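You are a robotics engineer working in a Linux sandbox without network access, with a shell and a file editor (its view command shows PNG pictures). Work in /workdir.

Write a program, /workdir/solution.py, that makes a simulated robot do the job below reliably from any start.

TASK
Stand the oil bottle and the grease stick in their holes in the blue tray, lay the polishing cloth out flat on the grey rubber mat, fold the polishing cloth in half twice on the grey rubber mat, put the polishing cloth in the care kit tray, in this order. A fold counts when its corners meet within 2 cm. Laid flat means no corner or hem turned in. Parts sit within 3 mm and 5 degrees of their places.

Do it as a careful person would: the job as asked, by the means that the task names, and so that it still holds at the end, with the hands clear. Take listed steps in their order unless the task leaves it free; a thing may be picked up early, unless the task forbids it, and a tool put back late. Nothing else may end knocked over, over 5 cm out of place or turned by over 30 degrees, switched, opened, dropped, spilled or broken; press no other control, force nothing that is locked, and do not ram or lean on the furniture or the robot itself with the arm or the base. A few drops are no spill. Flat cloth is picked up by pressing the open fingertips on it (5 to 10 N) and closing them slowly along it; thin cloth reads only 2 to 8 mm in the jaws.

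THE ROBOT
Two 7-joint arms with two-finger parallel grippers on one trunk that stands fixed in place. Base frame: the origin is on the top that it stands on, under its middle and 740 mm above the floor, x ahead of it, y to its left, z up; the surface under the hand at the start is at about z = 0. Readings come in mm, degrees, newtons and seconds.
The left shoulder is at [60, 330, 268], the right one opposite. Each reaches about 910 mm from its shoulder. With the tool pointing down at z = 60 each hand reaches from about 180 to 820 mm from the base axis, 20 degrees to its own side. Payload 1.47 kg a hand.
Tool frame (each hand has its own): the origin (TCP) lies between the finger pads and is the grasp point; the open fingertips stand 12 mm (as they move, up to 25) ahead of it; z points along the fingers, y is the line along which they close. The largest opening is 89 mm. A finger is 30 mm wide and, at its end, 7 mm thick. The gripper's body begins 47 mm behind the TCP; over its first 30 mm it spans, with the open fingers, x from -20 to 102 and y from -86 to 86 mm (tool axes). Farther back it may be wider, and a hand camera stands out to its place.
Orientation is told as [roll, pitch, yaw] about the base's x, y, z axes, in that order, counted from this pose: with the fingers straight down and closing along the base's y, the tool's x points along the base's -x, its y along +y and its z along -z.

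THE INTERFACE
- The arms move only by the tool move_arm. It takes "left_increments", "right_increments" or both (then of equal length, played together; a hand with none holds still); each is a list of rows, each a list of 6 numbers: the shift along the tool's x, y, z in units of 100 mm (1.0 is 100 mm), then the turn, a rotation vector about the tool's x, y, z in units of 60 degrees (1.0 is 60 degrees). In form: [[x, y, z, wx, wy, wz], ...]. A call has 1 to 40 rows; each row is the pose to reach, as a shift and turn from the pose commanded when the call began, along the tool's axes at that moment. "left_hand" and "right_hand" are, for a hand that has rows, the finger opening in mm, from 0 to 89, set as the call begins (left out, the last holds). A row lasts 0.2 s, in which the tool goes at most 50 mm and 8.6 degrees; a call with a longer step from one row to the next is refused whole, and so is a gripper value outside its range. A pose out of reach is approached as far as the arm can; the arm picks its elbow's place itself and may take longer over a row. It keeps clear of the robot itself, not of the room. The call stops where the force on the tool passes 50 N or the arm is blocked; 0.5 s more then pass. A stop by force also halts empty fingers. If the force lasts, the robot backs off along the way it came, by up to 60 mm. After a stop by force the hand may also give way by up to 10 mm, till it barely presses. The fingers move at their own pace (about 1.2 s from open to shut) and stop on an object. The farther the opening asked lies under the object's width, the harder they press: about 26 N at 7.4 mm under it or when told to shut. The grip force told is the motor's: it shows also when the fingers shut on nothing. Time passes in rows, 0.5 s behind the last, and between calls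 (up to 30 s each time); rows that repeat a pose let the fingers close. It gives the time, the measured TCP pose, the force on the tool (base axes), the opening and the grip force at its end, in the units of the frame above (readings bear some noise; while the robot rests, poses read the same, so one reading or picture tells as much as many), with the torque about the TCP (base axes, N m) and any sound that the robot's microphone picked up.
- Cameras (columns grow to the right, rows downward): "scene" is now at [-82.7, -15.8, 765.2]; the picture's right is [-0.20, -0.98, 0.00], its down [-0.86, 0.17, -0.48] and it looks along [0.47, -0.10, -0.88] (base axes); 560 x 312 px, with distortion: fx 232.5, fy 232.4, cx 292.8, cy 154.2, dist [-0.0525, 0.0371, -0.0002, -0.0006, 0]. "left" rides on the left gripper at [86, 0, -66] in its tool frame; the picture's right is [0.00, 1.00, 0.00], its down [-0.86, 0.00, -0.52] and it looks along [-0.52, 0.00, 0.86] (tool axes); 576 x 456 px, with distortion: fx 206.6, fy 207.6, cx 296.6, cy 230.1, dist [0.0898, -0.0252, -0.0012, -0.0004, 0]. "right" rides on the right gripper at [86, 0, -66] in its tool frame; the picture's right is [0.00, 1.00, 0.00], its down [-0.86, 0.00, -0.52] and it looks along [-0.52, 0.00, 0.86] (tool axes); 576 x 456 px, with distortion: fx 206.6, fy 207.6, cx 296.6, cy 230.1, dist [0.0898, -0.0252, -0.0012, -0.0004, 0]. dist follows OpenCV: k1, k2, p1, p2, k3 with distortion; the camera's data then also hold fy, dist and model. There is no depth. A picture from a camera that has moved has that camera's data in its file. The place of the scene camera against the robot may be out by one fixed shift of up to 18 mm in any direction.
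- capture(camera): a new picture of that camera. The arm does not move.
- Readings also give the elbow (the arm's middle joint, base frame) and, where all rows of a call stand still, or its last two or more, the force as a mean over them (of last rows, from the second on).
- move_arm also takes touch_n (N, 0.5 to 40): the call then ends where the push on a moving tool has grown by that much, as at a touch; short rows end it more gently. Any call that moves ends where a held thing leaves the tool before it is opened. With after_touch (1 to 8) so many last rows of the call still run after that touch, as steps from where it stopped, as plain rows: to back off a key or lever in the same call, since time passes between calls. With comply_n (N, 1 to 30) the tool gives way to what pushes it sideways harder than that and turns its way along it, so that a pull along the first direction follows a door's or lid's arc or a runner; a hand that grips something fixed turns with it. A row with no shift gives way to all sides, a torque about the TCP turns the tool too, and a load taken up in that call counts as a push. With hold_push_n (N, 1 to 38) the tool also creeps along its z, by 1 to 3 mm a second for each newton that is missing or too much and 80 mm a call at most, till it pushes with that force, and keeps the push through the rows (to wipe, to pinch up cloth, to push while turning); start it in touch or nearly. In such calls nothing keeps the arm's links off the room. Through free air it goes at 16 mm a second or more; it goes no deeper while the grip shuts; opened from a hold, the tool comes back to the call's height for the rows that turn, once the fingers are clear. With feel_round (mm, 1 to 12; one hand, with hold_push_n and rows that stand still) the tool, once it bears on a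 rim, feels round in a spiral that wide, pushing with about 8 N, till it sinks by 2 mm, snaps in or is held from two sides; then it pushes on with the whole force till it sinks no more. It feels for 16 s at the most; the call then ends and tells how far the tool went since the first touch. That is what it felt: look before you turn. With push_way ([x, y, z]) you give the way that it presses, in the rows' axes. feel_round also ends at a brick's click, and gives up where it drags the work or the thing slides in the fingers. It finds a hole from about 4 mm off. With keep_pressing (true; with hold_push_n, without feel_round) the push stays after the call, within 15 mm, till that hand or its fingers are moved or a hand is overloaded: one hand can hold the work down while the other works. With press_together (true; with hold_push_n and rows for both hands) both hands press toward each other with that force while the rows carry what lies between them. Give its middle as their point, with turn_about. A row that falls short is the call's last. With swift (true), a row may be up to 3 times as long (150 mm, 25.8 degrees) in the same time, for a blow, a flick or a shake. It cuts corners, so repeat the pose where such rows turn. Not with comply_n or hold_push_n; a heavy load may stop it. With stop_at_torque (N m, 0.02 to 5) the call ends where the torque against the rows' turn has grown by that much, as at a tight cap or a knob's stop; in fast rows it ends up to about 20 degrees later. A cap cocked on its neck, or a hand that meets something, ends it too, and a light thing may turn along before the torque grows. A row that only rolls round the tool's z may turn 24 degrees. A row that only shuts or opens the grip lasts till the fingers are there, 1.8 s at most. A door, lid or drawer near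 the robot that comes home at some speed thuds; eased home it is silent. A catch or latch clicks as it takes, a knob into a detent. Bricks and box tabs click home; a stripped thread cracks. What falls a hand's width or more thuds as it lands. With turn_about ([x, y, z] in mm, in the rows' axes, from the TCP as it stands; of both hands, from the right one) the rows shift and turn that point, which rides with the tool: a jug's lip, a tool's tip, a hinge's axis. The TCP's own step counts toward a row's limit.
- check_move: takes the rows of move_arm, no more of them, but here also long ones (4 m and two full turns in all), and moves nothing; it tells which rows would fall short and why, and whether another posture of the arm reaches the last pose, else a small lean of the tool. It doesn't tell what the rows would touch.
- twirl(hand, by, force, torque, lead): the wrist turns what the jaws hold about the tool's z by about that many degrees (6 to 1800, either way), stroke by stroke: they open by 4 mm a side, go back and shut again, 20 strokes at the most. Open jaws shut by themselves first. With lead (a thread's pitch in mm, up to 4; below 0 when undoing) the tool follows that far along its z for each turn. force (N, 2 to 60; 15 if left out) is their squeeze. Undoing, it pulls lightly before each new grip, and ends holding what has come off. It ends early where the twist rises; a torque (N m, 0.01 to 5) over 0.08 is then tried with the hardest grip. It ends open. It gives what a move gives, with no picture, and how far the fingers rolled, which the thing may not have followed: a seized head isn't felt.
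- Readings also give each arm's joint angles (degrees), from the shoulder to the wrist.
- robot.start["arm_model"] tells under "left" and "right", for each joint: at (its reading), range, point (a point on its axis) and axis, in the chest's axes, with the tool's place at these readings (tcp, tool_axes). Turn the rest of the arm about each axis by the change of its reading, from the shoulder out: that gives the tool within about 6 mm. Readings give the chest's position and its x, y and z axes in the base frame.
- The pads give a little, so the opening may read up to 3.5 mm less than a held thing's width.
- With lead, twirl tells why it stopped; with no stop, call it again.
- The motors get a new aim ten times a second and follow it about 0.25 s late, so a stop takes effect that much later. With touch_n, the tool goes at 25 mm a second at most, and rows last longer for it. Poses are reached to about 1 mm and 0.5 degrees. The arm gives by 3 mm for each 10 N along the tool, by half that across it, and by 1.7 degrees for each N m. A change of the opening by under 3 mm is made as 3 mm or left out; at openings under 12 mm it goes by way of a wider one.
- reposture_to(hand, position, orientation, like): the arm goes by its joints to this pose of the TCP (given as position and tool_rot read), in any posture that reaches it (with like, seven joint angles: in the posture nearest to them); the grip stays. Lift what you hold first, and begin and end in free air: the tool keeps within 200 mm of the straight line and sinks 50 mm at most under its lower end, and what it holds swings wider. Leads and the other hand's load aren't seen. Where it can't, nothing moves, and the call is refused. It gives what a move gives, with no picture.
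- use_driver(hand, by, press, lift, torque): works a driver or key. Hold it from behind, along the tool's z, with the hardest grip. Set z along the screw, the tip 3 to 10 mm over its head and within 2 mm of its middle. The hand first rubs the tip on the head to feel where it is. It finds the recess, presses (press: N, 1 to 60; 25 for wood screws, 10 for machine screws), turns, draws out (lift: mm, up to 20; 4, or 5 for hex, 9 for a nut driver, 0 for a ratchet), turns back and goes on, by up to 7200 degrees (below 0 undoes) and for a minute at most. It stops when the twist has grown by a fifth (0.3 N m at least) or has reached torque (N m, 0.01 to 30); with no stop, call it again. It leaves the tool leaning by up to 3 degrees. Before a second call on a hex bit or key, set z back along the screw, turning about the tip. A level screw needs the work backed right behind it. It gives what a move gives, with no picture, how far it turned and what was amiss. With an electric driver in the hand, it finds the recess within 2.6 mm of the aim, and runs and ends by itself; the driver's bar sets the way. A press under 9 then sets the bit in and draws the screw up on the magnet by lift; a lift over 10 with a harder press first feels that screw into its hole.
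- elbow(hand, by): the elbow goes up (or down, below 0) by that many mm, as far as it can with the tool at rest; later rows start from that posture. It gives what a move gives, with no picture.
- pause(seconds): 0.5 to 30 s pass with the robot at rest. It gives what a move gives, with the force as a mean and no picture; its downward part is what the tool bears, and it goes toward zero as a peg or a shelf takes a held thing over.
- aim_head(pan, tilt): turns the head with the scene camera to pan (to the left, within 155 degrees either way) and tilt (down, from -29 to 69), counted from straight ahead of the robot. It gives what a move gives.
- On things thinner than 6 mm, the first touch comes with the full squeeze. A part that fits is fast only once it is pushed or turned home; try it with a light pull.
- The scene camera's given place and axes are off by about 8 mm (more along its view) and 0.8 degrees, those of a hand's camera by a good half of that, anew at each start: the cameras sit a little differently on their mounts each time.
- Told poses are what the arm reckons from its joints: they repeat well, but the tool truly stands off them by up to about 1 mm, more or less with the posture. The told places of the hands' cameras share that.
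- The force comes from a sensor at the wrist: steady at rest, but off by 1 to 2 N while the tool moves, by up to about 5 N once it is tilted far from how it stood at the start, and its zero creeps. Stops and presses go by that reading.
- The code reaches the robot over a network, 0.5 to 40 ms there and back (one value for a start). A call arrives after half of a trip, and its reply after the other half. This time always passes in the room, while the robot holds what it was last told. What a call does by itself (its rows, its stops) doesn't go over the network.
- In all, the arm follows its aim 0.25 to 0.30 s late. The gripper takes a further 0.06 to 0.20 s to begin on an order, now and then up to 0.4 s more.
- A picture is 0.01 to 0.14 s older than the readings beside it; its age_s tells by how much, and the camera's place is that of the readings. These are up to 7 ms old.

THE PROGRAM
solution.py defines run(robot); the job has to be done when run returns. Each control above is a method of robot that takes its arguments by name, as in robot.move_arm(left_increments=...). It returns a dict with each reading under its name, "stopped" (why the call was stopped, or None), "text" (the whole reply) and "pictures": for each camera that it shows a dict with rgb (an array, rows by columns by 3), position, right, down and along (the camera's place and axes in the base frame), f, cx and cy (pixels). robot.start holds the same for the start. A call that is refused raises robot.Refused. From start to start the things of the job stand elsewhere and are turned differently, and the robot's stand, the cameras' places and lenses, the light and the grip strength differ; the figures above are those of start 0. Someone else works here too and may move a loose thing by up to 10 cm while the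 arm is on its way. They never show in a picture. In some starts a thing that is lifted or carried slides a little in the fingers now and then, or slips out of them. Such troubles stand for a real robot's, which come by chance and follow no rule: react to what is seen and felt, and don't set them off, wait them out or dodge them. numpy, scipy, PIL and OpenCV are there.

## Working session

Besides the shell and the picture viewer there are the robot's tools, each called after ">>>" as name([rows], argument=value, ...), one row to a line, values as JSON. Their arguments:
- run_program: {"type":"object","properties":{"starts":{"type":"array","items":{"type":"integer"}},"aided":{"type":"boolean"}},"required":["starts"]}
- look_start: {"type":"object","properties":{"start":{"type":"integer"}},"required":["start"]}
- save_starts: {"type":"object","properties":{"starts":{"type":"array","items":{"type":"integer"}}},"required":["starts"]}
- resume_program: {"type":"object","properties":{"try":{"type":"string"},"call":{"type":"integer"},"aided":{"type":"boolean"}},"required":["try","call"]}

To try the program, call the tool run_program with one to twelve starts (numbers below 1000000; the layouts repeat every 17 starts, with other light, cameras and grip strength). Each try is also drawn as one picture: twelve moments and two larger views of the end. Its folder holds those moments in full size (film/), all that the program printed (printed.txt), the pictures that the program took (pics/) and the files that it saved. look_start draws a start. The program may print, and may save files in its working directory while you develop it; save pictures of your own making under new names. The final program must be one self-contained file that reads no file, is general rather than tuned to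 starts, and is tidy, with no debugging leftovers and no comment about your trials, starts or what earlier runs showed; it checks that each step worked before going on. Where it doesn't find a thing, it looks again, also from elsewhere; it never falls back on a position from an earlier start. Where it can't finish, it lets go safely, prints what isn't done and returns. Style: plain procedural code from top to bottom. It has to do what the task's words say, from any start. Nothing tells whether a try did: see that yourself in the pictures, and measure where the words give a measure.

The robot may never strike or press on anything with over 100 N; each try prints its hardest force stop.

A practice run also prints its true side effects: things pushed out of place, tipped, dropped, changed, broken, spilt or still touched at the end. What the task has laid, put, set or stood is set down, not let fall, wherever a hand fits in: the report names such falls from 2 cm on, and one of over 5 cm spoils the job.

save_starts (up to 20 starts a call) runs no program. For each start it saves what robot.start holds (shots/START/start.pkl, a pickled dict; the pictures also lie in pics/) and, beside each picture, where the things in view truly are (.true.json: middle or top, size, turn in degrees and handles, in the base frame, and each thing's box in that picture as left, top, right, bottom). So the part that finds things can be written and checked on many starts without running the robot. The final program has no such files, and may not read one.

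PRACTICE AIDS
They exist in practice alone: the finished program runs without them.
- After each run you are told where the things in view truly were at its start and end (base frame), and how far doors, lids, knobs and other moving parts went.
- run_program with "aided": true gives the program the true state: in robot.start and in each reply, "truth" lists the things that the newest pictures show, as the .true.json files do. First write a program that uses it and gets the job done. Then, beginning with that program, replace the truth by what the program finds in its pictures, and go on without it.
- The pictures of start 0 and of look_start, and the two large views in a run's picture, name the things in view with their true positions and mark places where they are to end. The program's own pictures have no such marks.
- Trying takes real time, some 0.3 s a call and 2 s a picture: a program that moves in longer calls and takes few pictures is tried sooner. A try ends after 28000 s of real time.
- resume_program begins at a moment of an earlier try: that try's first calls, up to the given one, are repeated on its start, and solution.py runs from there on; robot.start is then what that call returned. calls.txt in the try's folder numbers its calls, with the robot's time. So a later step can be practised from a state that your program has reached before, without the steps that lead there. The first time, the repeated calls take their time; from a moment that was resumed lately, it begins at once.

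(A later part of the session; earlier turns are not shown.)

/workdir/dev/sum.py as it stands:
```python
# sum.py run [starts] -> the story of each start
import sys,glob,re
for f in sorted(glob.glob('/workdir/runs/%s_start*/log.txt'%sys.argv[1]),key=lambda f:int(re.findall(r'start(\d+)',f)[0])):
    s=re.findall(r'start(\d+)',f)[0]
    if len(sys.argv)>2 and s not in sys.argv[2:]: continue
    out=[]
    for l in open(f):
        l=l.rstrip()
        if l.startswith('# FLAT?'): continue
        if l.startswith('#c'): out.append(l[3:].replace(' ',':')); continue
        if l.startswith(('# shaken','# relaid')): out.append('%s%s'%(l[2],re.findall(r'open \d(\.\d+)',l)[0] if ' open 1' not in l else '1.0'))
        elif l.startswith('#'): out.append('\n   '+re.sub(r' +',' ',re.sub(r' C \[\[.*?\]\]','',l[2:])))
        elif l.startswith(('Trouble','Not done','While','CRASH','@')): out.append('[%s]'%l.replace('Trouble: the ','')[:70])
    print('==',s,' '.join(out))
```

```bash
cd /workdir; python3 dev/sum.py 086 | cut -c1-330; python3 dev/lay.py '086_start*'
```

```text
== 17 [left hand lost its hold] [left hand lost its hold] s.76 r1.0 1:f7(8,z3) 1:f2(2,z1) 2:f3(3,z4) 3:f14(14,z4) 3:f11(8,z4) 3:f14(9,z4) 3:f10(13,z4) 0:f8(4,z10) 0:f6(5,z10) 
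   FLAT sides [337. 335. 324. 320.] z [10. 2. 4. 4.] t549 top 14 open 1.00 
   FOLD1 ( 0 0 z13) ( 3 -4 z18) max 7 | ( 0 0 z 4) ( 1 1 z 5) max 1 t594 top 18 open 0.52 
   FOLD2 ( 0 0 z 4) ( 16 6 z 4) ( 19 4 z 8) ( 9 8 z10) max 20 t653 top 26 open 0.27 
   WIPED ( 0 0 z 4) ( 16 6 z 4) ( 19 4 z 8) ( 17 9 z10) max 20 t695 top 28 open 0.27 
   DRAWN ( 0 0 z 5) ( 18 8 z 5) ( 1 3 z10) ( 19 6 z14) max 22 t729 top 27 open 0.27 
   STOWED t734 top 27 open 0.27
== 18 s.74 
   STOP stopped in row 2 (right hand): the arm was blocked (forearm on the robot's body); the commanded pose is now the measured [-17.8, 10.4, 34.8, 145.9, -11.4, 25.7, 25.9] [-28.3, -55.6, 95.8, 144.1, 72.0, 59.8, 105.1] r.99 0:f3(3,z7) 1:f17(13,z12) 1:f17(15,z12) 1:f9(8,z4) 1:f4(1,z6) 2:f4(1,z7) 3:f8(8,z4) 3:f4(2,z4) 
   FLAT sides [335. 336. 336. 332.] z [6. 7. 7. 4.] t416 top 12 open 1.00 
   FOLD1 ( 0 0 z 4) ( 2 -1 z 5) max 2 | ( 0 0 z12) ( 7 -3 z14) max 8 t458 top 16 open 0.51 
   FOLD2 ( 0 0 z 5) ( 8 -6 z 7) ( 6 -7 z14) ( 2 1 z19) max 15 t524 top 26 open 0.27 
   WIPED ( 0 0 z 4) ( 8 -6 z 7) ( 7 -6 z14) ( 6 2 z21) max 18 t562 top 23 open 0.27 
   DRAWN ( 0 0 z 6) ( 4 -7 z 8) ( 4 -6 z13) (-13 -9 z22) max 23 t593 top 22 open 0.27 
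   STOWED t597 top 22 open 0.27
== 19 s.90 r1.0 1:f7(7,z4) 1:f5(5,z4) 2:f3(4,z4) 3:f4(1,z4) 0:f2(3,z4) 
   FLAT sides [338. 335. 330. 339.] z [4. 4. 4. 4.] t357 top 11 open 1.00 
   FOLD1 ( 0 0 z 8) ( 5 -1 z11) max 6 | ( 0 0 z 4) ( 1 -2 z 5) max 2 t404 top 17 open 0.51 
   FOLD2 ( 0 0 z 4) ( 1 -13 z 4) ( 2 -20 z 5) ( -1 -2 z10) max 20 t465 top 30 open 0.27 
   WIPED ( 0 0 z 4) ( 2 -13 z 4) ( 6 -19 z 5) ( 6 1 z 9) max 20 t502 top 30 open 0.27 
   DRAWN ( 0 0 z 5) ( 3 -11 z 5) ( 5 -18 z 7) ( 6 1 z11) max 19 t533 top 27 open 0.27 
   STOWED t537 top 27 open 0.27
== 20 s.97 r.99 r.95 r.98 s.75 s.94 r.90 [@ out of time]
== 22 [oil bottle did not come to stand] [grease stick has slid in the fingers] s.76 r.99 3:f9(7,z4) 3:f3(4,z4) 0:f2(4,z4) 1:f18(18,z4) 1:f15(13,z4) 1:f13(11,z4) 1:f3(5,z4) 2:f6(5,z4) 2:f3(2,z4) 
   FLAT sides [334. 336. 336. 333.] z [4. 4. 4. 4.] t445 top 12 open 1.00 
   FOLD1 ( 0 0 z10) ( -9 -0 z12) max 10 | ( 0 0 z 8) ( -1 2 z 8) max 2 t490 top 21 open 0.51 
   FOLD2 ( 0 0 z 4) (-11 -4 z 5) ( 3 -9 z 9) ( -5 4 z 9) max 15 t552 top 25 open 0.27 
   WIPED ( 0 0 z 4) (-12 -4 z 5) ( 1 8 z 7) ( 2 -8 z10) max 18 t589 top 24 open 0.26 
   DRAWN ( 0 0 z 5) (-11 -2 z 6) ( 0 8 z 9) ( 1 -6 z12) max 15 t620 top 29 open 0.26 
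   STOWED t623 top 29 open 0.26
== 24 [cloth is no longer where it was] s.55 s.99 3:f22(27,z4) 3:f25(30,z4) 3:f18(21,z4) 3:f20(23,z4) r.98 3:f8(8,z4) 3:f7(8,z4) 3:f7(7,z4) 3:f7(7,z4) 0:f15(5,z22) 0:f5(5,z4) 1:f7(3,z4) 1:f6(5,z4) 2:f2(2,z7) 
   FLAT sides [330. 337. 334. 328.] z [4. 4. 7. 4.] t639 top 16 open 1.00 
   FOLD1 ( 0 0 z 7) ( 1 -4 z16) max 10 | ( 0 0 z 4) ( -3 9 z 4) max 9 t679 top 19 open 0.51 
   FOLD2 ( 0 0 z 4) ( -6 11 z 4) ( 5 -1 z 5) ( -8 11 z10) max 18 t742 top 34 open 0.27 
   WIPED ( 0 0 z 4) ( -6 11 z 4) ( 5 -1 z 5) ( 0 12 z 9) max 16 t780 top 34 open 0.26 
   DRAWN ( 0 0 z 5) ( 2 -6 z 7) ( 5 -6 z 9) ( -1 13 z12) max 21 t812 top 23 open 0.26 
   STOWED t822 top 23 open 0.26
== 27 [right hand lost its hold] s.88 r.83 r.85 [fingertips met nothing to press on] r.77 r.88 r.99 3:f4(3,z10) 0:f3(2,z14) 1:f7(6,z12) 1:f7(7,z12) 1:f11(7,z15) 1:f9(6,z12) 2:f4(2,z4) 
   FLAT sides [325. 332. 337. 335.] z [14. 12. 4. 9.] t787 top 14 open 0.99 
   FOLD1 ( 0 0 z 7) ( 8 1 z 7) max 9 | ( 0 0 z 4) ( 0 -2 z27) max 23 t842 top 27 open 0.51 
   FOLD2 ( 0 0 z 4) ( 5 8 z 9) ( 8 11 z10) ( 4 2 z16) max 15 t908 top 30 open 0.27 
   WIPED ( 0 0 z 4) ( 5 7 z 9) ( 8 11 z11) ( 11 -3 z18) max 18 t940 top 29 open 0.27 
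   DRAWN ( 0 0 z 5) ( 6 6 z 9) ( 7 10 z11) ( 9 -2 z20) max 18 t962 top 29 open 0.26 
   STOWED t966 top 29 open 0.26
== 28 s.78 r.79 r.79 [fingertips met nothing to press on] r.76 [left hand lost its hold] r.79 r.73 r.96 [Trouble: no two neighbouring corners were found] [@ out of time]
== 30 [grease stick has slid in the fingers] s.93 r.93 r1.0 3:f9(8,z4) 3:f3(1,z4) 0:f6(5,z4) 1:f17(23,z4) 1:f17(23,z4) 1:f16(21,z4) 1:f16(22,z4) r.97 0:f13(11,z4) 0:f3(7,z4) 1:f14(8,z4) 1:f4(3,z4) 2:f2(3,z4) 3:f21(28,z4) 3:f16(26,z4) 3:f15(25,z4) 3:f15(26,z4) s.97 1:f16(22,z20) 1:f15(21,z16) 1:f11(11,z23) 1:f12(9,z23) 0:f3(2,z6)
   FLAT sides [328. 322. 327. 326.] z [ 7. 23. 5. 20.] t845 top 23 open 0.97 
   FOLD1 ( 0 0 z 4) ( 6 -6 z12) max 11 | ( 0 0 z 4) ( -5 -17 z24) max 27 t887 top 24 open 0.51 
   FOLD2 ( 0 0 z 4) ( -6 -2 z 4) ( 3 -6 z 5) ( -7 15 z29) max 33 t951 top 29 open 0.26 
   WIPED ( 0 0 z 4) ( -7 -2 z 4) ( 2 -6 z 5) ( -2 18 z28) max 33 t991 top 28 open 0.26 
   DRAWN ( 0 0 z 5) ( 11 -4 z 9) ( 9 2 z 9) (-16 10 z28) max 36 t1023 top 32 open 0.26 
   STOWED t1027 top 32 open 0.26
== 31 s.91 r.99 3:f4(3,z4) 0:f5(3,z10) 1:f7(4,z4) 1:f4(2,z4) 2:f4(4,z4) 
   FLAT sides [336. 335. 330. 337.] z [10. 4. 4. 4.] t390 top 10 open 0.99 
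   FOLD1 ( 0 0 z 6) ( 3 -5 z 8) max 6 | ( 0 0 z 4) ( 5 -7 z 7) max 9 t436 top 17 open 0.52 
   FOLD2 ( 0 0 z 4) ( -1 10 z 4) (-15 7 z 5) ( -9 22 z 9) max 24 t501 top 27 open 0.27 
   WIPED ( 0 0 z 4) ( -2 10 z 4) (-16 7 z 5) ( -3 20 z 9) max 21 t543 top 28 open 0.27 
   DRAWN ( 0 0 z10) ( 18 4 z16) ( 5 13 z16) ( 18 -4 z21) max 23 t575 top 27 open 0.28 
   STOWED t579 top 27 open 0.28
== 32 s.99 1:f9(5,z4) 1:f4(2,z4) 0:f6(4,z4) 0:f2(1,z4) 3:f4(1,z4) 2:f3(2,z4) 
   FLAT sides [334. 337. 336. 324.] z [4. 4. 4. 4.] t353 top 11 open 0.99 
   FOLD1 ( 0 0 z 4) ( 0 -4 z 6) max 4 | ( 0 0 z 4) ( 3 -5 z 5) max 6 t392 top 17 open 0.51 
   FOLD2 ( 0 0 z 4) ( 3 -9 z 5) ( 6 -16 z 8) ( 1 -4 z10) max 18 t451 top 29 open 0.27 
   WIPED ( 0 0 z 4) ( 3 -9 z 5) ( 6 -16 z 8) ( 5 -4 z10) max 18 t488 top 29 open 0.26 
   DRAWN ( 0 0 z 5) ( 1 -6 z 6) ( 4 -11 z 9) ( 4 2 z11) max 13 t520 top 23 open 0.26 
   STOWED t523 top 23 open 0.26
== 33 s.87 r.99 2:f4(4,z4) 1:f5(2,z4) 0:f14(11,z4) 0:f11(19,z4) 0:f10(20,z4) 0:f9(19,z4) 3:f10(7,z4) 3:f5(3,z4) 
   FLAT sides [329. 338. 338. 298.] z [4. 4. 4. 4.] t410 top 19 open 0.99 
   FOLD1 ( 0 0 z 4) ( 2 8 z 4) max 8 | ( 0 0 z 4) ( 7 -4 z 6) max 8 t457 top 18 open 0.52 
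   FOLD2 ( 0 0 z 4) (-15 1 z 4) ( 5 7 z 5) (-14 -3 z11) max 22 t512 top 26 open 0.26 
   WIPED ( 0 0 z 4) ( 8 9 z 4) (-16 1 z 4) ( -6 0 z11) max 25 t550 top 27 open 0.26 
   DRAWN ( 0 0 z 5) ( 10 -1 z 6) ( 16 5 z 8) (-16 -13 z10) max 36 t581 top 26 open 0.28 
   STOWED t584 top 26 open 0.28
086:17 F1 T-B (  0 out   1) zB 4 zT 5 | T-B (  3 out   4) zB13 zT18
086:17    F2 (-11   5 z 4) (  5  -2 z 4) (  8   0 z 8) ( -2  -3 z10) =20 roll 28
086:17    DR (-10   4 z 5) (  8  -4 z 5) ( 10  -2 z14) ( -8   1 z10) =22
086:18 F1 T-B (  7 out  -3) zB12 zT14 | T-B (  2 out   1) zB 4 zT 5
086:18    F2 ( -4  -3 z 5) (  4   3 z 7) (  2   4 z14) ( -2  -4 z19) =15 roll 28
086:18    DR (  1  -6 z 6) (  6   1 z 8) (  5   1 z13) (-12   4 z22) =23
086:19 F1 T-B (  1 out  -2) zB 4 zT 5 | T-B (  5 out   1) zB 8 zT11
086:19    F2 ( -1  -9 z 4) (  1   4 z 4) (  2  11 z 5) ( -2  -7 z10) =20 roll 28
086:19    DR ( -4  -7 z 5) ( -1   4 z 5) (  1  11 z 7) (  3  -8 z11) =19
086:22 F1 T-B (  1 out  -2) zB 8 zT 8 | T-B (  9 out  -0) zB12 zT10
086:22    F2 ( -8   2 z 5) (  3  -2 z 4) (  6   7 z 9) ( -2  -6 z 9) =15 roll 28
086:22    DR ( -8   2 z 6) (  2   0 z 5) (  4   6 z12) (  2  -8 z 9) =15
086:24 F1 T-B (  3 out  -9) zB 4 zT 4 | T-B (  1 out   4) zB 7 zT16
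086:24    F2 ( -4  -6 z 4) (  2   5 z 4) (  7   6 z 5) ( -6  -6 z10) =18 roll 28
086:24    DR ( -2   0 z 5) (  1   7 z 7) (  3   7 z 9) ( -2 -13 z12) =21
086:27 F1 T-B (  0 out  -2) zB 4 zT27 | T-B (  8 out  -1) zB 7 zT 7
086:27    F2 ( -4  -5 z 4) (  1   3 z 9) (  4   6 z10) ( -0  -3 z16) =15 roll 29
086:27    DR ( -5  -4 z 5) (  0   2 z 9) (  1   7 z11) (  4  -6 z20) =18
086:30 F1 T-B ( -5 out -17) zB 4 zT24 | T-B (  6 out   6) zB 4 zT12
086:30    F2 ( -4   4 z 4) (  2   2 z 4) (  5   8 z 5) ( -4 -13 z29) =33 roll 28
086:30    DR ( -1   2 z 5) (  8  -0 z 9) ( 10   6 z 9) (-17  -8 z28) =36
086:31 F1 T-B (  5 out  -7) zB 4 zT 7 | T-B (  3 out   5) zB 6 zT 8
086:31    F2 ( -9   3 z 5) (  5  -0 z 4) (  6  10 z 4) ( -3 -12 z 9) =24 roll 28
086:31    DR (-10   3 z10) (  7  -0 z16) (  8   7 z21) ( -5 -10 z16) =23
086:32 F1 T-B (  3 out  -5) zB 4 zT 5 | T-B (  0 out   4) zB 4 zT 6
086:32    F2 ( -3  -7 z 4) (  1   2 z 5) (  4   9 z 8) ( -2  -3 z10) =18 roll 28
086:32    DR ( -2  -4 z 5) ( -1   2 z 6) (  1   7 z 9) (  1  -6 z11) =13
086:33 F1 T-B (  7 out  -4) zB 4 zT 6 | T-B ( -2 out   8) zB 4 zT 4
086:33    F2 ( -9   0 z 4) (  6   1 z 4) ( 11  -6 z 5) ( -8   4 z11) =22 roll 28
086:33    DR ( -3  -2 z 5) (  7  -1 z 6) ( 14  -7 z 8) (-18  10 z10) =36
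F2 10 mean [-5.5 -1.7  3.   1.6  5.5  5.5 -3.  -5.4] sd [3.2 4.7 1.9 2.3 2.8 4.7 2.2 4.7]
draw change 10 mean [ 1.2  0.7  0.8 -0.4  0.2 -1.3 -2.2  1.1] sd [2.8 2.6 2.2 1.5 2.8 1.3 6.5 4.6]
```

```bash
cd /workdir; ls; wc -l src/*.py
```

```text
__pycache__
dev
old
pics
runs
shots
solution.py
src
start0
tmp
  389 src/p0_head.py
  499 src/p1_sight.py
  190 src/p2_parts.py
  437 src/p3_cloth.py
  257 src/p4_fold.py
   43 src/p5_run.py
 1815 total
```

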